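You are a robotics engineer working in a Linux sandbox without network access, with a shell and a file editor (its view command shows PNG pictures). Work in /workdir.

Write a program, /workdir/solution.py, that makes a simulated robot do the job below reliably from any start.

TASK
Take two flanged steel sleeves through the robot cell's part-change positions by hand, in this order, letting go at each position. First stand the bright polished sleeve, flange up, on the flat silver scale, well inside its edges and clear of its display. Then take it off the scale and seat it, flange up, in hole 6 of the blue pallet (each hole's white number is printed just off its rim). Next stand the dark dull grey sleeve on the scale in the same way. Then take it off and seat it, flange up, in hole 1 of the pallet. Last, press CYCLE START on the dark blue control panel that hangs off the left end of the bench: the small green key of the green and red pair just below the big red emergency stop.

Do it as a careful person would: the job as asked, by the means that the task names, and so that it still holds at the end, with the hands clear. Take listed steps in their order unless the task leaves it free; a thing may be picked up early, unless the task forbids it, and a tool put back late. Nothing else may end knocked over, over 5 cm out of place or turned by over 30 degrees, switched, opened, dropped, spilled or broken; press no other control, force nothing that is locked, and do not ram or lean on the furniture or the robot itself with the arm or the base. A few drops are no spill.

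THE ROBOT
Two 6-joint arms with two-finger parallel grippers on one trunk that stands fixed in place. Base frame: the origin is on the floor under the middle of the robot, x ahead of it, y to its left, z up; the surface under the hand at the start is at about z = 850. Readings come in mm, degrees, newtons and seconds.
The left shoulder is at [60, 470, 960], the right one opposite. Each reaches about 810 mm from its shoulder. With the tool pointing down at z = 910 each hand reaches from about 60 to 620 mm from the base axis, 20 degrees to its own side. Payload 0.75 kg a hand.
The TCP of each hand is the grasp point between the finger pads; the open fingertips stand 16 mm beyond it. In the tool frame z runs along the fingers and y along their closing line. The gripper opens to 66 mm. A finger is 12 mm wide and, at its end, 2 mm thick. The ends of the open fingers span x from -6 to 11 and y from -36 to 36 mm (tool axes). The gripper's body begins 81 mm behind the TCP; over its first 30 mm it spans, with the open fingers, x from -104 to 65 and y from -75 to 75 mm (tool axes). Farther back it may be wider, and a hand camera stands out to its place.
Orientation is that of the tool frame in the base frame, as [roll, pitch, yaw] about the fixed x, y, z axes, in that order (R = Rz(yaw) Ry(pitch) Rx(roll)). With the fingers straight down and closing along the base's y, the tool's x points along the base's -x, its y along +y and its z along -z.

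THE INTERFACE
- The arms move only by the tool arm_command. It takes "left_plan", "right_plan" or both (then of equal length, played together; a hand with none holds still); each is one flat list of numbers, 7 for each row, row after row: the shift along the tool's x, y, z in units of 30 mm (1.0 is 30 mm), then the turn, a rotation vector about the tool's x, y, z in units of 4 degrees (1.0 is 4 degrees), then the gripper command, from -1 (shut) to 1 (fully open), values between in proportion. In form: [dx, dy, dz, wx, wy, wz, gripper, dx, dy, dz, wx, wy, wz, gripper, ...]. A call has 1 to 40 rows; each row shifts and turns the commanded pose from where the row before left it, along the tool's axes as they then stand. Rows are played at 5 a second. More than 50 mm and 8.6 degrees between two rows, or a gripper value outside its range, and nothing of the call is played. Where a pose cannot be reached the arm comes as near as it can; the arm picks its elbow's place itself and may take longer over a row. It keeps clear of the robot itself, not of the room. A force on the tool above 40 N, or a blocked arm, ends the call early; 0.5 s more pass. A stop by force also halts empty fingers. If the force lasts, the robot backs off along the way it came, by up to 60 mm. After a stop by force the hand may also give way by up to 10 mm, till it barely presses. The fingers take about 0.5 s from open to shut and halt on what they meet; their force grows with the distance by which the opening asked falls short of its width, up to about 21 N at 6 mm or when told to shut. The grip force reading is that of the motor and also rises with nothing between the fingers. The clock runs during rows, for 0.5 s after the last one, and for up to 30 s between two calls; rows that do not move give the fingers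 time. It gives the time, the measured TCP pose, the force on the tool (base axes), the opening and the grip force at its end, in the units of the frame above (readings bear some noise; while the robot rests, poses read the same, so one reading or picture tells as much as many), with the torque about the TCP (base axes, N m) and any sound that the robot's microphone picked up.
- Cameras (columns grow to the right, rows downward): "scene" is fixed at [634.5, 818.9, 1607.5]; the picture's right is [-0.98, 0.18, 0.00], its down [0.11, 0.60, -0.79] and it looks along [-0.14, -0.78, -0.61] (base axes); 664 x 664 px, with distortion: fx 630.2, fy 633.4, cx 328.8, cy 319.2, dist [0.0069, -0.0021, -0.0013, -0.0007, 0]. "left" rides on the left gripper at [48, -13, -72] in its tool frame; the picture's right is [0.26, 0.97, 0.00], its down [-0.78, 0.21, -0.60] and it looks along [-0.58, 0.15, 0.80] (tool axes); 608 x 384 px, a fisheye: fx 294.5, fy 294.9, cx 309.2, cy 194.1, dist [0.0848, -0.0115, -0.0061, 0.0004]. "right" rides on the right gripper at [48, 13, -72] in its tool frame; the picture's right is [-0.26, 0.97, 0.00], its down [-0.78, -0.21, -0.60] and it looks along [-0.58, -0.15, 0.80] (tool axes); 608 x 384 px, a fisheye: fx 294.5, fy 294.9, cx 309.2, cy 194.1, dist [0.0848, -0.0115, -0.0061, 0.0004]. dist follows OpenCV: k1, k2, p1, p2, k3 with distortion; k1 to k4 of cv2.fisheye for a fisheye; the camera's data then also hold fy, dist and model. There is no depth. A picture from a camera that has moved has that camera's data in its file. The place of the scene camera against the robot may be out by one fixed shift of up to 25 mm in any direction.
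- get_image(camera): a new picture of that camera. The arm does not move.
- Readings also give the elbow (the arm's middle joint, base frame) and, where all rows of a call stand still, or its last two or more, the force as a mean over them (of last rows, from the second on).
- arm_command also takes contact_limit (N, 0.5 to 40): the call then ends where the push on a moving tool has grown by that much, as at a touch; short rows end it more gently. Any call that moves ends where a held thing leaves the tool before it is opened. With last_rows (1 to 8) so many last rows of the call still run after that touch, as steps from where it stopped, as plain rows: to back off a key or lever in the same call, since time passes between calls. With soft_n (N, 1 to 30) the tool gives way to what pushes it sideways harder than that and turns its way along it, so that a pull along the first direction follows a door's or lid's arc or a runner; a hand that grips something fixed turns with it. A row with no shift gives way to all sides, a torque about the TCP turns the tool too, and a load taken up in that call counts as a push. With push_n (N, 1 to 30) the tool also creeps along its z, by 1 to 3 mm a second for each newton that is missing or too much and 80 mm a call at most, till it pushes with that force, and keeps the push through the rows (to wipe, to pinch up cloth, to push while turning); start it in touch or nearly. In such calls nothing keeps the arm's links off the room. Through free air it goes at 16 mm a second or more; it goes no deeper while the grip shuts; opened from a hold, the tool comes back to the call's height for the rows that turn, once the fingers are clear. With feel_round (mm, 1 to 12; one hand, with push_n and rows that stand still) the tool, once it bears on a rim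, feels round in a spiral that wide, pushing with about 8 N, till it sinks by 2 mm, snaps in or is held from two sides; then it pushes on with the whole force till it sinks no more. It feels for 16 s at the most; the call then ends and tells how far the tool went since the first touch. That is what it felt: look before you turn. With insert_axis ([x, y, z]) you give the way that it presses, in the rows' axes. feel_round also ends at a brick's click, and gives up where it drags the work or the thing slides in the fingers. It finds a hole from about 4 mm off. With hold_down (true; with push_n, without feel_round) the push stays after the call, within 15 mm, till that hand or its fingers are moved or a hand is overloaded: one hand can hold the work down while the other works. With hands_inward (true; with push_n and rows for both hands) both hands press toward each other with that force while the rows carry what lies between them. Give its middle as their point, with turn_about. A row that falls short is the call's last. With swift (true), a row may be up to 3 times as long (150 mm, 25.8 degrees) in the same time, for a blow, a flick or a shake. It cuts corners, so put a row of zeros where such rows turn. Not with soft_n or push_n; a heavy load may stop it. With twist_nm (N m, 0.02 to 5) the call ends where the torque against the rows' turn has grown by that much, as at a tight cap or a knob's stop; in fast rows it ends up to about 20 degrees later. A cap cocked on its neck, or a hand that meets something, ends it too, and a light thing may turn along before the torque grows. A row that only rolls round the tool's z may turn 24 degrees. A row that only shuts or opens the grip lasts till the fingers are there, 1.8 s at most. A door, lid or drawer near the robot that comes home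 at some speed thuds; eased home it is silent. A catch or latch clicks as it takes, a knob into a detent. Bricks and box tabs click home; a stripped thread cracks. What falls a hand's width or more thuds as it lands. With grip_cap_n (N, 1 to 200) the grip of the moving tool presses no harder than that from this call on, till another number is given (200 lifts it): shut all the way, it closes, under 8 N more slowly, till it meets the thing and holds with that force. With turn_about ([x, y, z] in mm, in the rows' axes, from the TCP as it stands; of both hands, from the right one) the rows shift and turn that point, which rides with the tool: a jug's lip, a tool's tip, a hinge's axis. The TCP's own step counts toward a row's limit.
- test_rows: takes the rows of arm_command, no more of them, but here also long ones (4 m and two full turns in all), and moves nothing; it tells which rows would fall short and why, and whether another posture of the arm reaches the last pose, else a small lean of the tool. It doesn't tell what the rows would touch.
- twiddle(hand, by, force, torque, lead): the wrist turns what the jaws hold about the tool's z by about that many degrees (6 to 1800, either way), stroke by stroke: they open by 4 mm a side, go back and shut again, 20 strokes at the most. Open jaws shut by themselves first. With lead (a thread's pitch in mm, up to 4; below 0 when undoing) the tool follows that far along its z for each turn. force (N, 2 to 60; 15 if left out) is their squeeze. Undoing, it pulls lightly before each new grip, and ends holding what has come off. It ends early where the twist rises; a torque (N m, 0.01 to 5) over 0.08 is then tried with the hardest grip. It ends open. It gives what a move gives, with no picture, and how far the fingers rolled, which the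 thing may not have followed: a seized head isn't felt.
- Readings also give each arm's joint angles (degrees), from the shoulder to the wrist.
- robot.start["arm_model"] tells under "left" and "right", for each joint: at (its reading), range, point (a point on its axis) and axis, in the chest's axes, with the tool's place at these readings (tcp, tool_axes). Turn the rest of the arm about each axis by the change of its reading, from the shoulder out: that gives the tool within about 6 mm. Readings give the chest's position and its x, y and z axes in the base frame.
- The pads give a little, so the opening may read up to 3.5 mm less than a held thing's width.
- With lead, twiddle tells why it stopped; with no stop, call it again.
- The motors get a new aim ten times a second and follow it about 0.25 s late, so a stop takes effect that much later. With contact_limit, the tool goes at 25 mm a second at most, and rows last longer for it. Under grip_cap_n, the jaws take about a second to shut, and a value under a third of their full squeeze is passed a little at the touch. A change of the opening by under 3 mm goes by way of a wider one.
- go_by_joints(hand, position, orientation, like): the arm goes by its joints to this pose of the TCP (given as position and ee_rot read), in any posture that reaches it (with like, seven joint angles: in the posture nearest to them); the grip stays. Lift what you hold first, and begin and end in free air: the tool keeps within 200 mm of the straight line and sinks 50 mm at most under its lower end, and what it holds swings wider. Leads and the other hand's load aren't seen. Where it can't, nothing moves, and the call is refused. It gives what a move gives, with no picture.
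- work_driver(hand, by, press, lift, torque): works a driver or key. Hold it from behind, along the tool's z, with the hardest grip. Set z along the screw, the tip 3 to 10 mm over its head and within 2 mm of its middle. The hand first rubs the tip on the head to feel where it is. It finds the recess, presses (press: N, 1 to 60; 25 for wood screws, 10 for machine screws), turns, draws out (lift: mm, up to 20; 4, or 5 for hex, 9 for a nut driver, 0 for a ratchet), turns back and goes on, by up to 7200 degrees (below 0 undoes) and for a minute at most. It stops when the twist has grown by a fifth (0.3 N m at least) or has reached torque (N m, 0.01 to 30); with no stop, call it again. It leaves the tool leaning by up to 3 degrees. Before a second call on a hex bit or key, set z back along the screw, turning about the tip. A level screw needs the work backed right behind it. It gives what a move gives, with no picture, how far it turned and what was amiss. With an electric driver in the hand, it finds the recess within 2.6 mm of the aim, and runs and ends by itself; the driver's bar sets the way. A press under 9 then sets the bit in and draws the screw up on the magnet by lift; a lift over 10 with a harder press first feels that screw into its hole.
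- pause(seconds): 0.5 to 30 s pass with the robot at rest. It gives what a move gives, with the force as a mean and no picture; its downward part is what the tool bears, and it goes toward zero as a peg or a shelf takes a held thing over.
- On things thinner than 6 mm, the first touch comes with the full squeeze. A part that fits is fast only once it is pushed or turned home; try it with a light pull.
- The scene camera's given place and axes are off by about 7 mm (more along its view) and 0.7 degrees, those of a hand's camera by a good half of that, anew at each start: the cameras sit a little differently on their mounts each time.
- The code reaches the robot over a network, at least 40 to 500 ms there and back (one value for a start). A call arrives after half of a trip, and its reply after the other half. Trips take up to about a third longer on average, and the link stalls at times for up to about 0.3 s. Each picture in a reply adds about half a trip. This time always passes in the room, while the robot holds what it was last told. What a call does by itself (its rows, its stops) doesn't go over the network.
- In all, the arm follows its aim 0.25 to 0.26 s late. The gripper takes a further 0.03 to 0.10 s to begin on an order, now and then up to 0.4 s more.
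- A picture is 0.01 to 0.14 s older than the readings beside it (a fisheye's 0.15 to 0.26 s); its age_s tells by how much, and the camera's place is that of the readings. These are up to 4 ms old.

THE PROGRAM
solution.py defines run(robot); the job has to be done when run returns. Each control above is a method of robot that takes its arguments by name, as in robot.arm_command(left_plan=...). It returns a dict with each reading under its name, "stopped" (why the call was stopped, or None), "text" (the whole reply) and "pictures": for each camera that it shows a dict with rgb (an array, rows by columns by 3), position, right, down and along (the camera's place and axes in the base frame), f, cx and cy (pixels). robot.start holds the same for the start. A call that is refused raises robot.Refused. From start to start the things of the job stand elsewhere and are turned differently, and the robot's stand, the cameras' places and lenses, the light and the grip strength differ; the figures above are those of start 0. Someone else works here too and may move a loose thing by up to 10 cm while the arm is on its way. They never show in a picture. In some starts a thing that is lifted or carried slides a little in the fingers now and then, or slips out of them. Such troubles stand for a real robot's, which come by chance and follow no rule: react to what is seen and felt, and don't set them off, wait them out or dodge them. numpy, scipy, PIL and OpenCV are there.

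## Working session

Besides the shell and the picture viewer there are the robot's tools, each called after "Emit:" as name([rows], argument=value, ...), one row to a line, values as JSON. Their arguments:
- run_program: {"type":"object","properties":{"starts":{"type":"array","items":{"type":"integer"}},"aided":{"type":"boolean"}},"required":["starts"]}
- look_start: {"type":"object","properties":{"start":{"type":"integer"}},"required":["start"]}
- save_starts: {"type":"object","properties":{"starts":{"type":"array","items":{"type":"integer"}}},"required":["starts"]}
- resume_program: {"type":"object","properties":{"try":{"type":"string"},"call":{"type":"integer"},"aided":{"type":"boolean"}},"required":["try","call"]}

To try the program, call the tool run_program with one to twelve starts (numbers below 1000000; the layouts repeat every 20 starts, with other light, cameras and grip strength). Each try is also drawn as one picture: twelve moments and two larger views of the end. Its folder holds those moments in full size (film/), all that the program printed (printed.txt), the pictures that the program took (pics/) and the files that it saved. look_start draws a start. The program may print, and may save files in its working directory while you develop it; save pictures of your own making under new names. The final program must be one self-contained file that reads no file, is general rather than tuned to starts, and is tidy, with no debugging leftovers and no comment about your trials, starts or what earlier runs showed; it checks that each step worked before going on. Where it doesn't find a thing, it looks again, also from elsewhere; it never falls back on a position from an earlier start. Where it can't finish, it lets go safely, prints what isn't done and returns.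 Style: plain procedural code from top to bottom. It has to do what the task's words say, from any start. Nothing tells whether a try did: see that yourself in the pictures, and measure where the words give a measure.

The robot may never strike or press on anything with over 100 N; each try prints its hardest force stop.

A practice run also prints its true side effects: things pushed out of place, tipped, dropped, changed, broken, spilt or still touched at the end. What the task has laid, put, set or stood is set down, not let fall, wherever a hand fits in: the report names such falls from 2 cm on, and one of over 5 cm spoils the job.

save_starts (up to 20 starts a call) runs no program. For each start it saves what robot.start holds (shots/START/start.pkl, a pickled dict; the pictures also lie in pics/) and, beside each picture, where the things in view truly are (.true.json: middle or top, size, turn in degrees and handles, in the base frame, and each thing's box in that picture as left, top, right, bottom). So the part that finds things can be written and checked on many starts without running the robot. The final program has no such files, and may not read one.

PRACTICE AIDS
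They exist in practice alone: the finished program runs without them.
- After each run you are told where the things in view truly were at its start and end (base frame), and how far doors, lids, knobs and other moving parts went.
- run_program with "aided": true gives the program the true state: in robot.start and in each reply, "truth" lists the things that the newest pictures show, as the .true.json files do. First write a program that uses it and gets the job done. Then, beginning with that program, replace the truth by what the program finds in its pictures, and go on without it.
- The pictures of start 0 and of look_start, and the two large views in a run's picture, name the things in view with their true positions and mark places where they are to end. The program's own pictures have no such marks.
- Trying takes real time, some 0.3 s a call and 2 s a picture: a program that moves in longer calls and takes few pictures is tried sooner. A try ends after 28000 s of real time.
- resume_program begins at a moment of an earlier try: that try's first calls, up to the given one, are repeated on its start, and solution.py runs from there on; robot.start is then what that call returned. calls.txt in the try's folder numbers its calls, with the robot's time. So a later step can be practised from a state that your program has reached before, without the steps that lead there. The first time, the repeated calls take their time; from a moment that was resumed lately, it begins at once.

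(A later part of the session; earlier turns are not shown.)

Emit:
run_program(starts=[5030,5031,5032,5035,5036,5037,5038,5039,5040,5041,5042,5043])

```text
start 5030: the program ran to its end; ended at 540 s after 372 calls; force stops 0; side effects: none; picture: runs/045_start5030/film.png
truly, at the start (base frame, mm): polished sleeve middle [459.0, 156.0, 881.0], turned 42.0 degrees; bench scale pan top [356.0, -190.0, 868.0], turned -90.0 degrees; pallet nest 6 top [288.0, -38.0, 858.0], turned -90.0 degrees; dull sleeve middle [517.0, -32.0, 881.0], turned -154.0 degrees; pallet nest 1 top [368.0, 118.0, 858.0], turned -90.0 degrees; cycle start key middle [830.0, 374.0, 1118.0], slid to -0.0 (shut 0.0, open 2.0); bench scale tare button middle [252.0, -245.0, 869.0], slid to -0.0 (shut 0.0, open 2.0); path clear button middle [590.0, -488.0, 916.0], slid to -0.0 (shut 0.0, open 4.0); path selector middle [605.0, -435.0, 919.0], turned to 40.0 degrees (shut 0.0, open 120.0); fixture key middle [537.0, -240.0, 941.0], turned -90.0 degrees; touch pad five middle [585.0, -340.0, 911.0], slid to -0.0 (shut 0.0, open 5.0); plain spare fixture key middle [521.0, -240.0, 909.0], turned to 0.0 degrees (shut 0.0, open 80.0); bench scale middle [338.0, -190.0, 859.0], turned -90.0 degrees
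truly, at the end (base frame, mm): polished sleeve middle [289.0, -36.0, 889.0], turned 20.0 degrees; bench scale pan top [356.0, -190.0, 868.0], turned -90.0 degrees; pallet nest 6 top [288.0, -38.0, 858.0], turned -90.0 degrees; dull sleeve middle [370.0, 116.0, 889.0], turned -155.0 degrees; pallet nest 1 top [368.0, 118.0, 858.0], turned -90.0 degrees; cycle start key middle [830.0, 374.0, 1118.0], slid to -0.0 (shut 0.0, open 2.0); bench scale tare button middle [252.0, -245.0, 869.0], slid to -0.0 (shut 0.0, open 2.0); path clear button middle [590.0, -488.0, 916.0], slid to -0.0 (shut 0.0, open 4.0); path selector middle [605.0, -435.0, 919.0], turned to 40.0 degrees (shut 0.0, open 120.0); fixture key middle [537.0, -240.0, 941.0], turned -90.0 degrees; touch pad five middle [585.0, -340.0, 911.0], slid to -0.0 (shut 0.0, open 5.0); plain spare fixture key middle [521.0, -240.0, 909.0], turned to 0.0 degrees (shut 0.0, open 80.0); bench scale middle [338.0, -190.0, 859.0], turned -90.0 degrees
truly, parts that move: cycle start key slides from 0 (shut) to 2 (open) mm: -0 at the start, -0 to 1.6 on the way, -0 at the end; bench scale tare button slides from 0 (shut) to 2 (open) mm: -0 at the start, -0 to -0 on the way, -0 at the end; path clear button slides from 0 (shut) to 4 (open) mm: -0 at the start, -0 to -0 on the way, -0 at the end; path selector turns from 0 (shut) to 120 (open) degrees: 40 at the start, 40 to 40 on the way, 40 at the end; touch pad five slides from 0 (shut) to 5 (open) mm: -0 at the start, -0 to -0 on the way, -0 at the end; plain spare fixture key turns from 0 (shut) to 80 (open) degrees: 0 at the start, 0 to 0 on the way, 0 at the end; touch pad one slides from 0 (shut) to 5 (open) mm: -0 at the start, -0 to -0 on the way, -0 at the end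; touch pad three slides from 0 (shut) to 5 (open) mm: -0 at the start, -0 to -0 on the way, -0 at the end

start 5031: the program ran to its end; ended at 1655 s after 851 calls; force stops 0; side effects: raw on the floor; picture: runs/045_start5031/film.png
truly, at the start (base frame, mm): polished sleeve middle [498.0, 125.0, 881.0], turned -80.0 degrees; bench scale pan top [418.0, -175.0, 868.0], turned -90.0 degrees; pallet nest 6 top [350.0, -23.0, 858.0], turned -90.0 degrees; dull sleeve middle [633.0, 108.0, 881.0], turned 80.0 degrees; pallet nest 1 top [430.0, 133.0, 858.0], turned -90.0 degrees; cycle start key middle [830.0, 324.0, 1118.0], slid to -0.0 (shut 0.0, open 2.0); fixture key middle [537.0, -290.0, 941.0], turned -90.0 degrees; bench scale tare button middle [314.0, -230.0, 869.0], slid to -0.0 (shut 0.0, open 2.0); fixture key switch middle [551.0, -290.0, 941.0], turned to -0.0 degrees (shut 0.0, open 90.0); plain spare fixture key middle [521.0, -290.0, 909.0], turned to 0.0 degrees (shut 0.0, open 80.0); path clear button middle [590.0, -538.0, 916.0], slid to -0.0 (shut 0.0, open 4.0); touch pad five middle [585.0, -390.0, 911.0], slid to -0.0 (shut 0.0, open 5.0); path selector middle [605.0, -485.0, 919.0], turned to 40.0 degrees (shut 0.0, open 120.0); touch pad three middle [635.0, -290.0, 961.0], slid to -0.0 (shut 0.0, open 5.0); bench scale middle [400.0, -175.0, 859.0], turned -90.0 degrees; touch pad six middle [705.0, -410.0, 991.0], slid to -0.0 (shut 0.0, open 5.0)
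truly, at the end (base frame, mm): polished sleeve middle [350.0, -21.0, 889.0], turned -93.0 degrees; bench scale pan top [418.0, -175.0, 868.0], turned -90.0 degrees; pallet nest 6 top [350.0, -22.0, 858.0], turned -90.0 degrees; dull sleeve middle [626.0, 419.0, 24.0], turned -12.0 degrees; pallet nest 1 top [429.0, 135.0, 858.0], turned -90.0 degrees; cycle start key middle [830.0, 324.0, 1118.0], slid to -0.0 (shut 0.0, open 2.0); fixture key middle [537.0, -290.0, 941.0], turned -90.0 degrees; bench scale tare button middle [314.0, -230.0, 869.0], slid to -0.0 (shut 0.0, open 2.0); fixture key switch middle [551.0, -290.0, 941.0], turned to -0.0 degrees (shut 0.0, open 90.0); plain spare fixture key middle [521.0, -290.0, 909.0], turned to 0.0 degrees (shut 0.0, open 80.0); path clear button middle [590.0, -538.0, 916.0], slid to -0.0 (shut 0.0, open 4.0); touch pad five middle [585.0, -390.0, 911.0], slid to -0.0 (shut 0.0, open 5.0); path selector middle [605.0, -485.0, 919.0], turned to 40.0 degrees (shut 0.0, open 120.0); touch pad three middle [635.0, -290.0, 961.0], slid to -0.0 (shut 0.0, open 5.0); bench scale middle [400.0, -175.0, 859.0], turned -90.0 degrees; touch pad six middle [705.0, -410.0, 991.0], slid to -0.0 (shut 0.0, open 5.0)
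truly, parts that move: cycle start key slides from 0 (shut) to 2 (open) mm: -0 at the start, -0 to -0 on the way, -0 at the end; bench scale tare button slides from 0 (shut) to 2 (open) mm: -0 at the start, -0 to -0 on the way, -0 at the end; fixture key switch turns from 0 (shut) to 90 (open) degrees: -0 at the start, -0 to -0 on the way, -0 at the end; plain spare fixture key turns from 0 (shut) to 80 (open) degrees: 0 at the start, 0 to 0 on the way, 0 at the end; path clear button slides from 0 (shut) to 4 (open) mm: -0 at the start, -0 to -0 on the way, -0 at the end; touch pad five slides from 0 (shut) to 5 (open) mm: -0 at the start, -0 to -0 on the way, -0 at the end; path selector turns from 0 (shut) to 120 (open) degrees: 40 at the start, 40 to 40 on the way, 40 at the end; touch pad three slides from 0 (shut) to 5 (open) mm: -0 at the start, -0 to -0 on the way, -0 at the end
Stopped, because a sleeve was found neither standing nor lying where a hand can pick it up. Not done: stand the dull sleeve on the scale; seat the dull sleeve in hole 1; check both seats; press CYCLE START.

start 5032: the program ran to its end; ended at 570 s after 356 calls; force stops 0; side effects: none; picture: runs/045_start5032/film.png
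truly, at the start (base frame, mm): polished sleeve middle [491.0, 180.0, 881.0], turned -90.0 degrees; bench scale pan top [368.0, -151.0, 868.0], turned -90.0 degrees; pallet nest 6 top [300.0, 1.0, 858.0], turned -90.0 degrees; dull sleeve middle [511.0, -51.0, 881.0], turned -80.0 degrees; pallet nest 1 top [380.0, 157.0, 858.0], turned -90.0 degrees; cycle start key middle [780.0, 374.0, 1118.0], slid to -0.0 (shut 0.0, open 2.0); path clear button middle [540.0, -488.0, 916.0], slid to -0.0 (shut 0.0, open 4.0); path selector middle [555.0, -435.0, 919.0], turned to 40.0 degrees (shut 0.0, open 120.0); fixture key middle [487.0, -240.0, 941.0], turned -90.0 degrees; touch pad five middle [535.0, -340.0, 911.0], slid to -0.0 (shut 0.0, open 5.0); fixture key ring middle [471.0, -240.0, 930.0], turned to 0.0 degrees (shut 0.0, open 360.0); fixture key switch middle [501.0, -240.0, 941.0], turned to -0.0 degrees (shut 0.0, open 90.0); plain spare fixture key middle [471.0, -240.0, 909.0], turned to 0.0 degrees (shut 0.0, open 80.0); bench scale tare button middle [264.0, -206.0, 869.0], slid to -0.0 (shut 0.0, open 2.0); touch pad six middle [655.0, -360.0, 991.0], slid to -0.0 (shut 0.0, open 5.0); touch pad three middle [585.0, -240.0, 961.0], slid to -0.0 (shut 0.0, open 5.0)
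truly, at the end (base frame, mm): polished sleeve middle [300.0, 4.0, 889.0], turned -109.0 degrees; bench scale pan top [368.0, -151.0, 868.0], turned -90.0 degrees; pallet nest 6 top [300.0, 1.0, 858.0], turned -90.0 degrees; dull sleeve middle [382.0, 156.0, 889.0], turned -78.0 degrees; pallet nest 1 top [380.0, 157.0, 858.0], turned -90.0 degrees; cycle start key middle [780.0, 374.0, 1118.0], slid to -0.0 (shut 0.0, open 2.0); path clear button middle [540.0, -488.0, 916.0], slid to -0.0 (shut 0.0, open 4.0); path selector middle [555.0, -435.0, 919.0], turned to 40.0 degrees (shut 0.0, open 120.0); fixture key middle [487.0, -240.0, 941.0], turned -90.0 degrees; touch pad five middle [535.0, -340.0, 911.0], slid to -0.0 (shut 0.0, open 5.0); plain spare fixture key middle [471.0, -240.0, 909.0], turned to 0.0 degrees (shut 0.0, open 80.0); bench scale tare button middle [264.0, -206.0, 869.0], slid to -0.0 (shut 0.0, open 2.0); touch pad six middle [655.0, -360.0, 991.0], slid to -0.0 (shut 0.0, open 5.0); touch pad three middle [585.0, -240.0, 961.0], slid to -0.0 (shut 0.0, open 5.0); bench scale middle [350.0, -151.0, 859.0], turned -90.0 degrees; touch pad four middle [700.0, -280.0, 1071.0], slid to -0.0 (shut 0.0, open 5.0)
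truly, parts that move: cycle start key slides from 0 (shut) to 2 (open) mm: -0 at the start, -0 to 1.6 on the way, -0 at the end; path clear button slides from 0 (shut) to 4 (open) mm: -0 at the start, -0 to -0 on the way, -0 at the end; path selector turns from 0 (shut) to 120 (open) degrees: 40 at the start, 40 to 40 on the way, 40 at the end; touch pad five slides from 0 (shut) to 5 (open) mm: -0 at the start, -0 to -0 on the way, -0 at the end; fixture key ring turns from 0 (shut) to 360 (open) degrees: 0 at the start, 0 to 0 on the way, 0 at the end; fixture key switch turns from 0 (shut) to 90 (open) degrees: -0 at the start, -0 to -0 on the way, -0 at the end; plain spare fixture key turns from 0 (shut) to 80 (open) degrees: 0 at the start, 0 to 0 on the way, 0 at the end; bench scale tare button slides from 0 (shut) to 2 (open) mm: -0 at the start, -0 to -0 on the way, -0 at the end

start 5035: the program ran to its end; ended at 636 s after 418 calls; force stops 1, the hardest at 40 N; side effects: none; picture: runs/045_start5035/film.png
truly, at the start (base frame, mm): polished sleeve middle [526.0, 193.0, 881.0], turned 176.0 degrees; bench scale pan top [418.0, -216.0, 868.0], turned -90.0 degrees; pallet nest 6 top [350.0, -64.0, 858.0], turned -90.0 degrees; dull sleeve middle [579.0, -4.0, 881.0], turned -80.0 degrees; pallet nest 1 top [430.0, 92.0, 858.0], turned -90.0 degrees; cycle start key middle [830.0, 424.0, 1118.0], slid to -0.0 (shut 0.0, open 2.0); bench scale tare button middle [314.0, -271.0, 869.0], slid to -0.0 (shut 0.0, open 2.0); path clear button middle [590.0, -438.0, 916.0], slid to -0.0 (shut 0.0, open 4.0); path selector middle [605.0, -385.0, 919.0], turned to 40.0 degrees (shut 0.0, open 120.0); bench scale middle [400.0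, -216.0, 859.0], turned -90.0 degrees; touch pad five middle [585.0, -290.0, 911.0], slid to -0.0 (shut 0.0, open 5.0); fixture key middle [537.0, -190.0, 941.0], turned -90.0 degrees; fixture key ring middle [521.0, -190.0, 930.0], turned to 0.0 degrees (shut 0.0, open 360.0); parts pallet middle [390.0, 14.0, 865.0], turned -90.0 degrees; plain spare fixture key middle [521.0, -190.0, 909.0], turned to 0.0 degrees (shut 0.0, open 80.0)
truly, at the end (base frame, mm): polished sleeve middle [350.0, -64.0, 889.0], turned -177.0 degrees; bench scale pan top [418.0, -216.0, 868.0], turned -90.0 degrees; pallet nest 6 top [350.0, -64.0, 858.0], turned -90.0 degrees; dull sleeve middle [431.0, 90.0, 889.0], turned -91.0 degrees; pallet nest 1 top [430.0, 92.0, 858.0], turned -90.0 degrees; cycle start key middle [830.0, 424.0, 1118.0], slid to -0.0 (shut 0.0, open 2.0); bench scale tare button middle [314.0, -271.0, 869.0], slid to -0.0 (shut 0.0, open 2.0); path clear button middle [590.0, -438.0, 916.0], slid to -0.0 (shut 0.0, open 4.0); path selector middle [605.0, -385.0, 919.0], turned to 40.0 degrees (shut 0.0, open 120.0); bench scale middle [400.0, -216.0, 859.0], turned -90.0 degrees; touch pad five middle [585.0, -290.0, 911.0], slid to -0.0 (shut 0.0, open 5.0); fixture key middle [537.0, -190.0, 941.0], turned -90.0 degrees; plain spare fixture key middle [521.0, -190.0, 909.0], turned to 0.0 degrees (shut 0.0, open 80.0)
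truly, parts that move: cycle start key slides from 0 (shut) to 2 (open) mm: -0 at the start, -0 to 1.6 on the way, -0 at the end; bench scale tare button slides from 0 (shut) to 2 (open) mm: -0 at the start, -0 to -0 on the way, -0 at the end; path clear button slides from 0 (shut) to 4 (open) mm: -0 at the start, -0 to -0 on the way, -0 at the end; path selector turns from 0 (shut) to 120 (open) degrees: 40 at the start, 40 to 40 on the way, 40 at the end; touch pad five slides from 0 (shut) to 5 (open) mm: -0 at the start, -0 to -0 on the way, -0 at the end; fixture key ring turns from 0 (shut) to 360 (open) degrees: 0 at the start, 0 to 0 on the way, 0 at the end; plain spare fixture key turns from 0 (shut) to 80 (open) degrees: 0 at the start, 0 to 0 on the way, 0 at the end; touch pad one slides from 0 (shut) to 5 (open) mm: -0 at the start, -0 to -0 on the way, -0 at the end

start 5036: the program ran to its end; ended at 580 s after 312 calls; force stops 0; side effects: none; picture: runs/045_start5036/film.png
truly, at the start (base frame, mm): polished sleeve middle [380.0, 170.0, 889.0], turned -90.0 degrees; bench scale pan top [368.0, -138.0, 868.0], turned -90.0 degrees; pallet nest 6 top [300.0, 14.0, 858.0], turned -90.0 degrees; dull sleeve middle [495.0, 40.0, 881.0], turned -155.0 degrees; pallet nest 1 top [380.0, 170.0, 858.0], turned -90.0 degrees; cycle start key middle [780.0, 374.0, 1118.0], slid to -0.0 (shut 0.0, open 2.0); path clear button middle [540.0, -488.0, 916.0], slid to -0.0 (shut 0.0, open 4.0); path selector middle [555.0, -435.0, 919.0], turned to 40.0 degrees (shut 0.0, open 120.0); fixture key middle [487.0, -240.0, 941.0], turned -90.0 degrees; touch pad five middle [535.0, -340.0, 911.0], slid to -0.0 (shut 0.0, open 5.0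); fixture key ring middle [471.0, -240.0, 930.0], turned to 0.0 degrees (shut 0.0, open 360.0); fixture key switch middle [501.0, -240.0, 941.0], turned to -0.0 degrees (shut 0.0, open 90.0); plain spare fixture key middle [471.0, -240.0, 909.0], turned to 0.0 degrees (shut 0.0, open 80.0); bench scale tare button middle [264.0, -193.0, 869.0], slid to -0.0 (shut 0.0, open 2.0); touch pad six middle [655.0, -360.0, 991.0], slid to -0.0 (shut 0.0, open 5.0); touch pad three middle [585.0, -240.0, 961.0], slid to -0.0 (shut 0.0, open 5.0)
truly, at the end (base frame, mm): polished sleeve middle [300.0, 15.0, 889.0], turned -102.0 degrees; bench scale pan top [368.0, -138.0, 868.0], turned -90.0 degrees; pallet nest 6 top [300.0, 14.0, 858.0], turned -90.0 degrees; dull sleeve middle [380.0, 168.0, 889.0], turned -158.0 degrees; pallet nest 1 top [380.0, 170.0, 858.0], turned -90.0 degrees; cycle start key middle [780.0, 374.0, 1118.0], slid to -0.0 (shut 0.0, open 2.0); path clear button middle [540.0, -488.0, 916.0], slid to -0.0 (shut 0.0, open 4.0); path selector middle [555.0, -435.0, 919.0], turned to 40.0 degrees (shut 0.0, open 120.0); fixture key middle [487.0, -240.0, 941.0], turned -90.0 degrees; touch pad five middle [535.0, -340.0, 911.0], slid to -0.0 (shut 0.0, open 5.0); fixture key ring middle [471.0, -240.0, 930.0], turned to 0.0 degrees (shut 0.0, open 360.0); fixture key switch middle [501.0, -240.0, 941.0], turned to -0.0 degrees (shut 0.0, open 90.0); plain spare fixture key middle [471.0, -240.0, 909.0], turned to 0.0 degrees (shut 0.0, open 80.0); bench scale tare button middle [264.0, -193.0, 869.0], slid to -0.0 (shut 0.0, open 2.0); touch pad six middle [655.0, -360.0, 991.0], slid to -0.0 (shut 0.0, open 5.0); touch pad three middle [585.0, -240.0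, 961.0], slid to -0.0 (shut 0.0, open 5.0)
truly, parts that move: cycle start key slides from 0 (shut) to 2 (open) mm: -0 at the start, -0 to 1.6 on the way, -0 at the end; path clear button slides from 0 (shut) to 4 (open) mm: -0 at the start, -0 to -0 on the way, -0 at the end; path selector turns from 0 (shut) to 120 (open) degrees: 40 at the start, 40 to 40 on the way, 40 at the end; touch pad five slides from 0 (shut) to 5 (open) mm: -0 at the start, -0 to -0 on the way, -0 at the end; fixture key ring turns from 0 (shut) to 360 (open) degrees: 0 at the start, 0 to 0 on the way, 0 at the end; fixture key switch turns from 0 (shut) to 90 (open) degrees: -0 at the start, -0 to -0 on the way, -0 at the end; plain spare fixture key turns from 0 (shut) to 80 (open) degrees: 0 at the start, 0 to 0 on the way, 0 at the end; bench scale tare button slides from 0 (shut) to 2 (open) mm: -0 at the start, -0 to -0 on the way, -0 at the end

start 5037: the program ran to its end; ended at 1355 s after 775 calls; force stops 2, the hardest at 40 N; side effects: none; picture: runs/045_start5037/film.png
truly, at the start (base frame, mm): polished sleeve middle [477.0, 134.0, 881.0], turned 175.0 degrees; bench scale pan top [377.0, -190.0, 868.0], turned -90.0 degrees; pallet nest 6 top [309.0, -38.0, 858.0], turned -90.0 degrees; dull sleeve middle [590.0, -3.0, 881.0], turned 179.0 degrees; pallet nest 1 top [389.0, 118.0, 858.0], turned -90.0 degrees; cycle start key middle [830.0, 374.0, 1118.0], slid to -0.0 (shut 0.0, open 2.0); bench scale tare button middle [273.0, -245.0, 869.0], slid to -0.0 (shut 0.0, open 2.0); path clear button middle [590.0, -488.0, 916.0], slid to -0.0 (shut 0.0, open 4.0); path selector middle [605.0, -435.0, 919.0], turned to 40.0 degrees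 (shut 0.0, open 120.0); fixture key middle [537.0, -240.0, 941.0], turned -90.0 degrees; fixture key ring middle [521.0, -240.0, 930.0], turned to 0.0 degrees (shut 0.0, open 360.0); touch pad five middle [585.0, -340.0, 911.0], slid to -0.0 (shut 0.0, open 5.0); plain spare fixture key middle [521.0, -240.0, 909.0], turned to 0.0 degrees (shut 0.0, open 80.0); parts pallet middle [349.0, 40.0, 865.0], turned -90.0 degrees; bench scale middle [359.0, -190.0, 859.0], turned -90.0 degrees
truly, at the end (base frame, mm): polished sleeve middle [311.0, -37.0, 889.0], turned -169.0 degrees; bench scale pan top [377.0, -190.0, 868.0], turned -90.0 degrees; pallet nest 6 top [309.0, -38.0, 858.0], turned -90.0 degrees; dull sleeve middle [391.0, 116.0, 889.0], turned 173.0 degrees; pallet nest 1 top [389.0, 118.0, 858.0], turned -90.0 degrees; cycle start key middle [830.0, 374.0, 1118.0], slid to -0.0 (shut 0.0, open 2.0); bench scale tare button middle [273.0, -245.0, 869.0], slid to -0.0 (shut 0.0, open 2.0); path clear button middle [590.0, -488.0, 916.0], slid to -0.0 (shut 0.0, open 4.0); path selector middle [605.0, -435.0, 919.0], turned to 40.0 degrees (shut 0.0, open 120.0); fixture key middle [537.0, -240.0, 941.0], turned -90.0 degrees; touch pad five middle [585.0, -340.0, 911.0], slid to -0.0 (shut 0.0, open 5.0); plain spare fixture key middle [521.0, -240.0, 909.0], turned to 0.0 degrees (shut 0.0, open 80.0); bench scale middle [359.0, -190.0, 859.0], turned -90.0 degrees
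truly, parts that move: cycle start key slides from 0 (shut) to 2 (open) mm: -0 at the start, -0 to 1.6 on the way, -0 at the end; bench scale tare button slides from 0 (shut) to 2 (open) mm: -0 at the start, -0 to -0 on the way, -0 at the end; path clear button slides from 0 (shut) to 4 (open) mm: -0 at the start, -0 to -0 on the way, -0 at the end; path selector turns from 0 (shut) to 120 (open) degrees: 40 at the start, 40 to 40 on the way, 40 at the end; fixture key ring turns from 0 (shut) to 360 (open) degrees: 0 at the start, 0 to 0 on the way, 0 at the end; touch pad five slides from 0 (shut) to 5 (open) mm: -0 at the start, -0 to -0 on the way, -0 at the end; plain spare fixture key turns from 0 (shut) to 80 (open) degrees: 0 at the start, 0 to 0 on the way, 0 at the end; touch pad one slides from 0 (shut) to 5 (open) mm: -0 at the start, -0 to -0 on the way, -0 at the end

start 5038: the program ran to its end; ended at 651 s after 357 calls; force stops 0; side effects: none; picture: runs/045_start5038/film.png
truly, at the start (base frame, mm): polished sleeve middle [450.0, 140.0, 881.0], turned 29.0 degrees; bench scale pan top [368.0, -179.0, 868.0], turned -90.0 degrees; pallet nest 6 top [300.0, -27.0, 858.0], turned -90.0 degrees; dull sleeve middle [645.0, 39.0, 881.0], turned -143.0 degrees; pallet nest 1 top [380.0, 129.0, 858.0], turned -90.0 degrees; cycle start key middle [780.0, 424.0, 1118.0], slid to -0.0 (shut 0.0, open 2.0); path clear button middle [540.0, -438.0, 916.0], slid to -0.0 (shut 0.0, open 4.0); path selector middle [555.0, -385.0, 919.0], turned to 40.0 degrees (shut 0.0, open 120.0); bench scale tare button middle [264.0, -234.0, 869.0], slid to -0.0 (shut 0.0, open 2.0); touch pad five middle [535.0, -290.0, 911.0], slid to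 -0.0 (shut 0.0, open 5.0); fixture key middle [487.0, -190.0, 941.0], turned -90.0 degrees; fixture key ring middle [471.0, -190.0, 930.0], turned to 0.0 degrees (shut 0.0, open 360.0); fixture key switch middle [501.0, -190.0, 941.0], turned to -0.0 degrees (shut 0.0, open 90.0); plain spare fixture key middle [471.0, -190.0, 909.0], turned to 0.0 degrees (shut 0.0, open 80.0); bench scale middle [350.0, -179.0, 859.0], turned -90.0 degrees; touch pad six middle [655.0, -310.0, 991.0], slid to -0.0 (shut 0.0, open 5.0)
truly, at the end (base frame, mm): polished sleeve middle [300.0, -25.0, 889.0], turned 15.0 degrees; bench scale pan top [368.0, -179.0, 868.0], turned -90.0 degrees; pallet nest 6 top [300.0, -27.0, 858.0], turned -90.0 degrees; dull sleeve middle [381.0, 127.0, 889.0], turned -157.0 degrees; pallet nest 1 top [380.0, 129.0, 858.0], turned -90.0 degrees; cycle start key middle [780.0, 424.0, 1118.0], slid to -0.0 (shut 0.0, open 2.0); path clear button middle [540.0, -438.0, 916.0], slid to -0.0 (shut 0.0, open 4.0); path selector middle [555.0, -385.0, 919.0], turned to 40.0 degrees (shut 0.0, open 120.0); bench scale tare button middle [264.0, -234.0, 869.0], slid to -0.0 (shut 0.0, open 2.0); touch pad five middle [535.0, -290.0, 911.0], slid to -0.0 (shut 0.0, open 5.0); fixture key middle [487.0, -190.0, 941.0], turned -90.0 degrees; fixture key switch middle [501.0, -190.0, 941.0], turned to -0.0 degrees (shut 0.0, open 90.0); plain spare fixture key middle [471.0, -190.0, 909.0], turned to 0.0 degrees (shut 0.0, open 80.0); bench scale middle [350.0, -179.0, 859.0], turned -90.0 degrees; touch pad six middle [655.0, -310.0, 991.0], slid to -0.0 (shut 0.0, open 5.0); touch pad three middle [585.0, -190.0, 961.0], slid to -0.0 (shut 0.0, open 5.0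)
truly, parts that move: cycle start key slides from 0 (shut) to 2 (open) mm: -0 at the start, -0 to 1.6 on the way, -0 at the end; path clear button slides from 0 (shut) to 4 (open) mm: -0 at the start, -0 to -0 on the way, -0 at the end; path selector turns from 0 (shut) to 120 (open) degrees: 40 at the start, 40 to 40 on the way, 40 at the end; bench scale tare button slides from 0 (shut) to 2 (open) mm: -0 at the start, -0 to -0 on the way, -0 at the end; touch pad five slides from 0 (shut) to 5 (open) mm: -0 at the start, -0 to -0 on the way, -0 at the end; fixture key ring turns from 0 (shut) to 360 (open) degrees: 0 at the start, 0 to 0 on the way, 0 at the end; fixture key switch turns from 0 (shut) to 90 (open) degrees: -0 at the start, -0 to -0 on the way, -0 at the end; plain spare fixture key turns from 0 (shut) to 80 (open) degrees: 0 at the start, 0 to 0 on the way, 0 at the end

start 5039: the program ran to its end; ended at 590 s after 372 calls; force stops 0; side effects: none; picture: runs/045_start5039/film.png
truly, at the start (base frame, mm): polished sleeve middle [368.0, 168.0, 889.0], turned -90.0 degrees; bench scale pan top [356.0, -140.0, 868.0], turned -90.0 degrees; pallet nest 6 top [288.0, 12.0, 858.0], turned -90.0 degrees; dull sleeve middle [480.0, 133.0, 881.0], turned 3.0 degrees; pallet nest 1 top [368.0, 168.0, 858.0], turned -90.0 degrees; cycle start key middle [830.0, 424.0, 1118.0], slid to -0.0 (shut 0.0, open 2.0); path clear button middle [590.0, -438.0, 916.0], slid to -0.0 (shut 0.0, open 4.0); path selector middle [605.0, -385.0, 919.0], turned to 40.0 degrees (shut 0.0, open 120.0); bench scale tare button middle [252.0, -195.0, 869.0], slid to -0.0 (shut 0.0, open 2.0); touch pad five middle [585.0, -290.0, 911.0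], slid to -0.0 (shut 0.0, open 5.0); fixture key middle [537.0, -190.0, 941.0], turned -90.0 degrees; fixture key ring middle [521.0, -190.0, 930.0], turned to 0.0 degrees (shut 0.0, open 360.0); parts pallet middle [328.0, 90.0, 865.0], turned -90.0 degrees; fixture key switch middle [551.0, -190.0, 941.0], turned to -0.0 degrees (shut 0.0, open 90.0); plain spare fixture key middle [521.0, -190.0, 909.0], turned to 0.0 degrees (shut 0.0, open 80.0); bench scale middle [338.0, -140.0, 859.0], turned -90.0 degrees
truly, at the end (base frame, mm): polished sleeve middle [288.0, 13.0, 889.0], turned -101.0 degrees; bench scale pan top [356.0, -140.0, 868.0], turned -90.0 degrees; pallet nest 6 top [288.0, 12.0, 858.0], turned -90.0 degrees; dull sleeve middle [369.0, 167.0, 889.0], turned -6.0 degrees; pallet nest 1 top [368.0, 168.0, 858.0], turned -90.0 degrees; cycle start key middle [830.0, 424.0, 1118.0], slid to -0.0 (shut 0.0, open 2.0); path clear button middle [590.0, -438.0, 916.0], slid to -0.0 (shut 0.0, open 4.0); path selector middle [605.0, -385.0, 919.0], turned to 40.0 degrees (shut 0.0, open 120.0); bench scale tare button middle [252.0, -195.0, 869.0], slid to -0.0 (shut 0.0, open 2.0); touch pad five middle [585.0, -290.0, 911.0], slid to -0.0 (shut 0.0, open 5.0); fixture key middle [537.0, -190.0, 941.0], turned -90.0 degrees; fixture key ring middle [521.0, -190.0, 930.0], turned to 0.0 degrees (shut 0.0, open 360.0); fixture key switch middle [551.0, -190.0, 941.0], turned to -0.0 degrees (shut 0.0, open 90.0); plain spare fixture key middle [521.0, -190.0, 909.0], turned to 0.0 degrees (shut 0.0, open 80.0); bench scale middle [338.0, -140.0, 859.0], turned -90.0 degrees
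truly, parts that move: cycle start key slides from 0 (shut) to 2 (open) mm: -0 at the start, -0 to 1.6 on the way, -0 at the end; path clear button slides from 0 (shut) to 4 (open) mm: -0 at the start, -0 to -0 on the way, -0 at the end; path selector turns from 0 (shut) to 120 (open) degrees: 40 at the start, 40 to 40 on the way, 40 at the end; bench scale tare button slides from 0 (shut) to 2 (open) mm: -0 at the start, -0 to -0 on the way, -0 at the end; touch pad five slides from 0 (shut) to 5 (open) mm: -0 at the start, -0 to -0 on the way, -0 at the end; fixture key ring turns from 0 (shut) to 360 (open) degrees: 0 at the start, 0 to 0 on the way, 0 at the end; fixture key switch turns from 0 (shut) to 90 (open) degrees: -0 at the start, -0 to -0 on the way, -0 at the end; plain spare fixture key turns from 0 (shut) to 80 (open) degrees: 0 at the start, 0 to 0 on the way, 0 at the end

start 5040: the program ran to its end; ended at 624 s after 417 calls; force stops 0; side effects: none; picture: runs/045_start5040/film.png
truly, at the start (base frame, mm): polished sleeve middle [483.0, 124.0, 881.0], turned -126.0 degrees; bench scale pan top [379.0, -190.0, 868.0], turned -90.0 degrees; pallet nest 6 top [311.0, -38.0, 858.0], turned -90.0 degrees; dull sleeve middle [627.0, 99.0, 881.0], turned -159.0 degrees; pallet nest 1 top [391.0, 118.0, 858.0], turned -90.0 degrees; cycle start key middle [830.0, 374.0, 1118.0], slid to -0.0 (shut 0.0, open 2.0); bench scale tare button middle [275.0, -245.0, 869.0], slid to -0.0 (shut 0.0, open 2.0); path clear button middle [590.0, -488.0, 916.0], slid to -0.0 (shut 0.0, open 4.0); path selector middle [605.0, -435.0, 919.0], turned to 40.0 degrees (shut 0.0, open 120.0); fixture key middle [537.0, -240.0, 941.0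], turned -90.0 degrees; fixture key ring middle [521.0, -240.0, 930.0], turned to 0.0 degrees (shut 0.0, open 360.0); touch pad five middle [585.0, -340.0, 911.0], slid to -0.0 (shut 0.0, open 5.0); fixture key switch middle [551.0, -240.0, 941.0], turned to -0.0 degrees (shut 0.0, open 90.0); plain spare fixture key middle [521.0, -240.0, 909.0], turned to 0.0 degrees (shut 0.0, open 80.0); bench scale middle [361.0, -190.0, 859.0], turned -90.0 degrees
truly, at the end (base frame, mm): polished sleeve middle [311.0, -36.0, 889.0], turned -143.0 degrees; bench scale pan top [379.0, -190.0, 868.0], turned -90.0 degrees; pallet nest 6 top [311.0, -38.0, 858.0], turned -90.0 degrees; dull sleeve middle [391.0, 117.0, 889.0], turned 177.0 degrees; pallet nest 1 top [391.0, 118.0, 858.0], turned -90.0 degrees; cycle start key middle [830.0, 374.0, 1118.0], slid to -0.0 (shut 0.0, open 2.0); bench scale tare button middle [275.0, -245.0, 869.0], slid to -0.0 (shut 0.0, open 2.0); path clear button middle [590.0, -488.0, 916.0], slid to -0.0 (shut 0.0, open 4.0); path selector middle [605.0, -435.0, 919.0], turned to 40.0 degrees (shut 0.0, open 120.0); fixture key middle [537.0, -240.0, 941.0], turned -90.0 degrees; fixture key ring middle [521.0, -240.0, 930.0], turned to 0.0 degrees (shut 0.0, open 360.0); touch pad five middle [585.0, -340.0, 911.0], slid to -0.0 (shut 0.0, open 5.0); fixture key switch middle [551.0, -240.0, 941.0], turned to -0.0 degrees (shut 0.0, open 90.0); plain spare fixture key middle [521.0, -240.0, 909.0], turned to 0.0 degrees (shut 0.0, open 80.0); bench scale middle [361.0, -190.0, 859.0], turned -90.0 degrees
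truly, parts that move: cycle start key slides from 0 (shut) to 2 (open) mm: -0 at the start, -0 to 1.6 on the way, -0 at the end; bench scale tare button slides from 0 (shut) to 2 (open) mm: -0 at the start, -0 to -0 on the way, -0 at the end; path clear button slides from 0 (shut) to 4 (open) mm: -0 at the start, -0 to -0 on the way, -0 at the end; path selector turns from 0 (shut) to 120 (open) degrees: 40 at the start, 40 to 40 on the way, 40 at the end; fixture key ring turns from 0 (shut) to 360 (open) degrees: 0 at the start, 0 to 0 on the way, 0 at the end; touch pad five slides from 0 (shut) to 5 (open) mm: -0 at the start, -0 to -0 on the way, -0 at the end; fixture key switch turns from 0 (shut) to 90 (open) degrees: -0 at the start, -0 to -0 on the way, -0 at the end; plain spare fixture key turns from 0 (shut) to 80 (open) degrees: 0 at the start, 0 to 0 on the way, 0 at the end

start 5041: the program ran to its end; ended at 598 s after 366 calls; force stops 0; side effects: none; picture: runs/045_start5041/film.png
truly, at the start (base frame, mm): polished sleeve middle [450.0, 53.0, 881.0], turned 16.0 degrees; bench scale pan top [368.0, -176.0, 868.0], turned -90.0 degrees; pallet nest 6 top [300.0, -24.0, 858.0], turned -90.0 degrees; dull sleeve middle [626.0, 37.0, 881.0], turned -142.0 degrees; pallet nest 1 top [380.0, 132.0, 858.0], turned -90.0 degrees; cycle start key middle [780.0, 424.0, 1118.0], slid to -0.0 (shut 0.0, open 2.0); path clear button middle [540.0, -438.0, 916.0], slid to -0.0 (shut 0.0, open 4.0); path selector middle [555.0, -385.0, 919.0], turned to 40.0 degrees (shut 0.0, open 120.0); bench scale tare button middle [264.0, -231.0, 869.0], slid to -0.0 (shut 0.0, open 2.0); touch pad five middle [535.0, -290.0, 911.0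], slid to -0.0 (shut 0.0, open 5.0); fixture key middle [487.0, -190.0, 941.0], turned -90.0 degrees; fixture key switch middle [501.0, -190.0, 941.0], turned to -0.0 degrees (shut 0.0, open 90.0); parts pallet middle [340.0, 54.0, 865.0], turned -90.0 degrees; plain spare fixture key middle [471.0, -190.0, 909.0], turned to 0.0 degrees (shut 0.0, open 80.0); bench scale middle [350.0, -176.0, 859.0], turned -90.0 degrees; touch pad six middle [655.0, -310.0, 991.0], slid to -0.0 (shut 0.0, open 5.0)
truly, at the end (base frame, mm): polished sleeve middle [300.0, -21.0, 889.0], turned 7.0 degrees; bench scale pan top [368.0, -176.0, 868.0], turned -90.0 degrees; pallet nest 6 top [300.0, -24.0, 858.0], turned -90.0 degrees; dull sleeve middle [381.0, 130.0, 889.0], turned -150.0 degrees; pallet nest 1 top [380.0, 132.0, 858.0], turned -90.0 degrees; cycle start key middle [780.0, 424.0, 1118.0], slid to -0.0 (shut 0.0, open 2.0); path clear button middle [540.0, -438.0, 916.0], slid to -0.0 (shut 0.0, open 4.0); path selector middle [555.0, -385.0, 919.0], turned to 40.0 degrees (shut 0.0, open 120.0); bench scale tare button middle [264.0, -231.0, 869.0], slid to -0.0 (shut 0.0, open 2.0); touch pad five middle [535.0, -290.0, 911.0], slid to -0.0 (shut 0.0, open 5.0); fixture key middle [487.0, -190.0, 941.0], turned -90.0 degrees; fixture key switch middle [501.0, -190.0, 941.0], turned to -0.0 degrees (shut 0.0, open 90.0); plain spare fixture key middle [471.0, -190.0, 909.0], turned to 0.0 degrees (shut 0.0, open 80.0); bench scale middle [350.0, -176.0, 859.0], turned -90.0 degrees; touch pad six middle [655.0, -310.0, 991.0], slid to -0.0 (shut 0.0, open 5.0); control emergency stop middle [745.0, 421.0, 1192.0], slid to 0.0 (shut 0.0, open 6.0)
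truly, parts that move: cycle start key slides from 0 (shut) to 2 (open) mm: -0 at the start, -0 to 1.6 on the way, -0 at the end; path clear button slides from 0 (shut) to 4 (open) mm: -0 at the start, -0 to -0 on the way, -0 at the end; path selector turns from 0 (shut) to 120 (open) degrees: 40 at the start, 40 to 40 on the way, 40 at the end; bench scale tare button slides from 0 (shut) to 2 (open) mm: -0 at the start, -0 to -0 on the way, -0 at the end; touch pad five slides from 0 (shut) to 5 (open) mm: -0 at the start, -0 to -0 on the way, -0 at the end; fixture key switch turns from 0 (shut) to 90 (open) degrees: -0 at the start, -0 to -0 on the way, -0 at the end; plain spare fixture key turns from 0 (shut) to 80 (open) degrees: 0 at the start, 0 to 0 on the way, 0 at the end; touch pad six slides from 0 (shut) to 5 (open) mm: -0 at the start, -0 to -0 on the way, -0 at the end

start 5042: the program ran to its end; ended at 648 s after 432 calls; force stops 1, the hardest at 40 N; side effects: none; picture: runs/045_start5042/film.png
truly, at the start (base frame, mm): polished sleeve middle [491.0, 56.0, 881.0], turned -9.0 degrees; bench scale pan top [370.0, -240.0, 868.0], turned -90.0 degrees; pallet nest 6 top [302.0, -88.0, 858.0], turned -90.0 degrees; dull sleeve middle [615.0, -20.0, 881.0], turned -117.0 degrees; pallet nest 1 top [382.0, 68.0, 858.0], turned -90.0 degrees; cycle start key middle [830.0, 324.0, 1118.0], slid to -0.0 (shut 0.0, open 2.0); bench scale tare button middle [266.0, -295.0, 869.0], slid to -0.0 (shut 0.0, open 2.0); fixture key middle [537.0, -290.0, 941.0], turned -90.0 degrees; plain spare fixture key middle [521.0, -290.0, 909.0], turned to 0.0 degrees (shut 0.0, open 80.0); bench scale middle [352.0, -240.0, 859.0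], turned -90.0 degrees; path clear button middle [590.0, -538.0, 916.0], slid to -0.0 (shut 0.0, open 4.0); touch pad five middle [585.0, -390.0, 911.0], slid to -0.0 (shut 0.0, open 5.0); path selector middle [605.0, -485.0, 919.0], turned to 40.0 degrees (shut 0.0, open 120.0); touch pad three middle [635.0, -290.0, 961.0], slid to -0.0 (shut 0.0, open 5.0); touch pad six middle [705.0, -410.0, 991.0], slid to -0.0 (shut 0.0, open 5.0)
truly, at the end (base frame, mm): polished sleeve middle [302.0, -86.0, 889.0], turned -21.0 degrees; bench scale pan top [370.0, -240.0, 868.0], turned -90.0 degrees; pallet nest 6 top [302.0, -88.0, 858.0], turned -90.0 degrees; dull sleeve middle [384.0, 66.0, 889.0], turned -132.0 degrees; pallet nest 1 top [382.0, 68.0, 858.0], turned -90.0 degrees; cycle start key middle [830.0, 324.0, 1118.0], slid to -0.0 (shut 0.0, open 2.0); bench scale tare button middle [266.0, -295.0, 869.0], slid to -0.0 (shut 0.0, open 2.0); fixture key middle [537.0, -290.0, 941.0], turned -90.0 degrees; plain spare fixture key middle [521.0, -290.0, 909.0], turned to 0.0 degrees (shut 0.0, open 80.0); bench scale middle [352.0, -240.0, 859.0], turned -90.0 degrees; path clear button middle [590.0, -538.0, 916.0], slid to -0.0 (shut 0.0, open 4.0); touch pad five middle [585.0, -390.0, 911.0], slid to -0.0 (shut 0.0, open 5.0); path selector middle [605.0, -485.0, 919.0], turned to 40.0 degrees (shut 0.0, open 120.0); touch pad three middle [635.0, -290.0, 961.0], slid to -0.0 (shut 0.0, open 5.0); touch pad six middle [705.0, -410.0, 991.0], slid to -0.0 (shut 0.0, open 5.0)
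truly, parts that move: cycle start key slides from 0 (shut) to 2 (open) mm: -0 at the start, -0 to 1.6 on the way, -0 at the end; bench scale tare button slides from 0 (shut) to 2 (open) mm: -0 at the start, -0 to -0 on the way, -0 at the end; plain spare fixture key turns from 0 (shut) to 80 (open) degrees: 0 at the start, 0 to 0 on the way, 0 at the end; path clear button slides from 0 (shut) to 4 (open) mm: -0 at the start, -0 to -0 on the way, -0 at the end; touch pad five slides from 0 (shut) to 5 (open) mm: -0 at the start, -0 to -0 on the way, -0 at the end; path selector turns from 0 (shut) to 120 (open) degrees: 40 at the start, 40 to 40 on the way, 40 at the end; touch pad three slides from 0 (shut) to 5 (open) mm: -0 at the start, -0 to -0 on the way, -0 at the end; touch pad six slides from 0 (shut) to 5 (open) mm: -0 at the start, -0 to -0 on the way, -0 at the end

start 5043: the program ran to its end; ended at 539 s after 358 calls; force stops 1, the hardest at 40 N; side effects: none; picture: runs/045_start5043/film.png
truly, at the start (base frame, mm): polished sleeve middle [454.0, 151.0, 881.0], turned -50.0 degrees; bench scale pan top [362.0, -190.0, 868.0], turned -90.0 degrees; pallet nest 6 top [294.0, -38.0, 858.0], turned -90.0 degrees; dull sleeve middle [596.0, 80.0, 881.0], turned -9.0 degrees; pallet nest 1 top [374.0, 118.0, 858.0], turned -90.0 degrees; cycle start key middle [830.0, 374.0, 1118.0], slid to -0.0 (shut 0.0, open 2.0); bench scale tare button middle [258.0, -245.0, 869.0], slid to -0.0 (shut 0.0, open 2.0); path clear button middle [590.0, -488.0, 916.0], slid to -0.0 (shut 0.0, open 4.0); path selector middle [605.0, -435.0, 919.0], turned to 40.0 degrees (shut 0.0, open 120.0); fixture key middle [537.0, -240.0,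 941.0], turned -90.0 degrees; fixture key ring middle [521.0, -240.0, 930.0], turned to 0.0 degrees (shut 0.0, open 360.0); touch pad five middle [585.0, -340.0, 911.0], slid to -0.0 (shut 0.0, open 5.0); plain spare fixture key middle [521.0, -240.0, 909.0], turned to 0.0 degrees (shut 0.0, open 80.0); parts pallet middle [334.0, 40.0, 865.0], turned -90.0 degrees; bench scale middle [344.0, -190.0, 859.0], turned -90.0 degrees
truly, at the end (base frame, mm): polished sleeve middle [295.0, -37.0, 889.0], turned -73.0 degrees; bench scale pan top [362.0, -190.0, 868.0], turned -90.0 degrees; pallet nest 6 top [294.0, -38.0, 858.0], turned -90.0 degrees; dull sleeve middle [375.0, 117.0, 889.0], turned -21.0 degrees; pallet nest 1 top [374.0, 118.0, 858.0], turned -90.0 degrees; cycle start key middle [830.0, 374.0, 1118.0], slid to -0.0 (shut 0.0, open 2.0); bench scale tare button middle [258.0, -245.0, 869.0], slid to -0.0 (shut 0.0, open 2.0); path clear button middle [590.0, -488.0, 916.0], slid to -0.0 (shut 0.0, open 4.0); path selector middle [605.0, -435.0, 919.0], turned to 40.0 degrees (shut 0.0, open 120.0); fixture key middle [537.0, -240.0, 941.0], turned -90.0 degrees; touch pad five middle [585.0, -340.0, 911.0], slid to -0.0 (shut 0.0, open 5.0); plain spare fixture key middle [521.0, -240.0, 909.0], turned to 0.0 degrees (shut 0.0, open 80.0); bench scale middle [344.0, -190.0, 859.0], turned -90.0 degrees
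truly, parts that move: cycle start key slides from 0 (shut) to 2 (open) mm: -0 at the start, -0 to 1.6 on the way, -0 at the end; bench scale tare button slides from 0 (shut) to 2 (open) mm: -0 at the start, -0 to -0 on the way, -0 at the end; path clear button slides from 0 (shut) to 4 (open) mm: -0 at the start, -0 to -0 on the way, -0 at the end; path selector turns from 0 (shut) to 120 (open) degrees: 40 at the start, 40 to 40 on the way, 40 at the end; fixture key ring turns from 0 (shut) to 360 (open) degrees: 0 at the start, 0 to 0 on the way, 0 at the end; touch pad five slides from 0 (shut) to 5 (open) mm: -0 at the start, -0 to -0 on the way, -0 at the end; plain spare fixture key turns from 0 (shut) to 80 (open) degrees: 0 at the start, 0 to 0 on the way, 0 at the end; touch pad one slides from 0 (shut) to 5 (open) mm: -0 at the start, -0 to -0 on the way, -0 at the end
```

```bash
cd /workdir
cat dev/why.py; cat dev/chk.py; ls runs/045_start5031 runs/045_start5031/pics | head -30; python3 dev/why.py runs/045_start50*
```

```text
import sys,glob,os,cv2; sys.path.insert(0,'/workdir/dev')
from sheet import sheet
ims=[]
for d in sys.argv[1:]:
    F=sorted(glob.glob(d+'/pics/*.png'),key=lambda f:int(os.path.basename(f).split('_')[0]))
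    for i,f in enumerate(F):
        n=int(os.path.basename(f).split('_')[0])
        if 'scene' in f and n>1:
            for g in F[i-2:i+1]:
                im=cv2.imread(g)
                im=cv2.resize(im[150:400,230:626],(304,192),interpolation=cv2.INTER_AREA) if 'scene' in g else cv2.resize(im,(304,192),interpolation=cv2.INTER_AREA)
                cv2.putText(im,d[-4:]+' '+os.path.basename(g)[:-4],(3,14),0,0.5,(0,255,255),1); ims.append(im)
sheet(ims,'/workdir/dev/z.png',3)
import sys,glob,json,os; sys.path[:0]=['/workdir/dev','/workdir']
from ld import *; from sheet import sheet
from solution import *
from multiprocessing import Pool
def truth_scale(n):
    for f in glob.glob(f'/workdir/shots/{n%20}/pics/*.true.json'):
        T=json.load(open(f)); T=T if isinstance(T,list) else [t for v in T.values() if isinstance(v,list) for t in v if isinstance(t,dict)]
        for t in T:
            if t['name']=='bench scale pan': return np.array(t.get('top',t.get('centre')))-[18,0,0]
def one(d):
    S=truth_scale(int(d.split('start')[1])); out=[]
    mounts={h:calibrate_camera(h,pic(f'{d}/pics/000_{h}.png')) for h in SIDE}
    for f in sorted(glob.glob(d+'/pics/*.png')):
        h=f[:-4].split('_')[-1]
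        if h=='scene' or '/000_' in f: continue
        v=hand_view(h,pic(f),mounts[h],66)
        ahead=v['tool_p']+v['tool_R'][:,2]*70
        if np.abs(ahead-S-[18,0,0])[:2].max()>75 or not 95<v['tool_p'][2]-S[2]<175: continue
        fl=[x for x in find_flanges(v,S+[18,0,62],70,(-8,0,8),2) if upright(x)]
        if not fl or np.linalg.norm(fl[0]['p']-v['tool_p'])<55: continue
        x=fl[0]; bright=flange_brightness(v,x); correct=dict(twist=np.eye(3),R=np.eye(3)); correct_twist(correct,v,righting(x['R'][:,2]),[x]); hide_sleeve(v,x['p'],x['R'])
        s=clearest([fit_scale(v,np.array([S[0],S[1],x['p'][2]-62])+g,np.eye(3)) for g in level_grid(24,8)])
        if not well_seen(s,0.6,17): continue
        o=(x['p']-s['p'])@s['R']-[18,0,0]
        out.append((int(os.path.basename(f)[:3]),h,o,bright,f,project(v,x['p'])))
    return out
if __name__=='__main__':
    ims=[]
    for d,out in zip(sys.argv[1:],Pool(8).map(one,sys.argv[1:])):
        groups=[]
        for r in out:
            if not groups or r[0]-groups[-1][-1][0]>45: groups.append([])
            groups[-1].append(r)
        print(d[-4:],' | '.join('call %d %s off %+.0f %+.0f h %.0f grey %.0f'%(g[0][0],g[0][1][0],*g[0][2],g[0][3]) for g in groups))
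        for g in groups:
            im=cv2.resize(cv2.imread(g[0][4]),None,fx=0.5,fy=0.5,interpolation=cv2.INTER_AREA); cv2.putText(im,f'{d[-4:]} {g[0][0]}',(3,14),0,0.5,(0,255,255),1); ims.append(im)
    sheet(ims,'/workdir/dev/z.png',4)
runs/045_start5031:
calls.txt
film
film.png
pics
printed.txt
solution.py

runs/045_start5031/pics:
000_left.json
000_left.png
000_right.json
000_right.png
000_scene.json
000_scene.png
001_scene.json
001_scene.png
005_right.json
005_right.png
010_right.json
010_right.png
018_left.json
018_left.png
022_left.json
022_left.png
024_left.json
024_left.png
029_left.json
029_left.png
052_left.json
```

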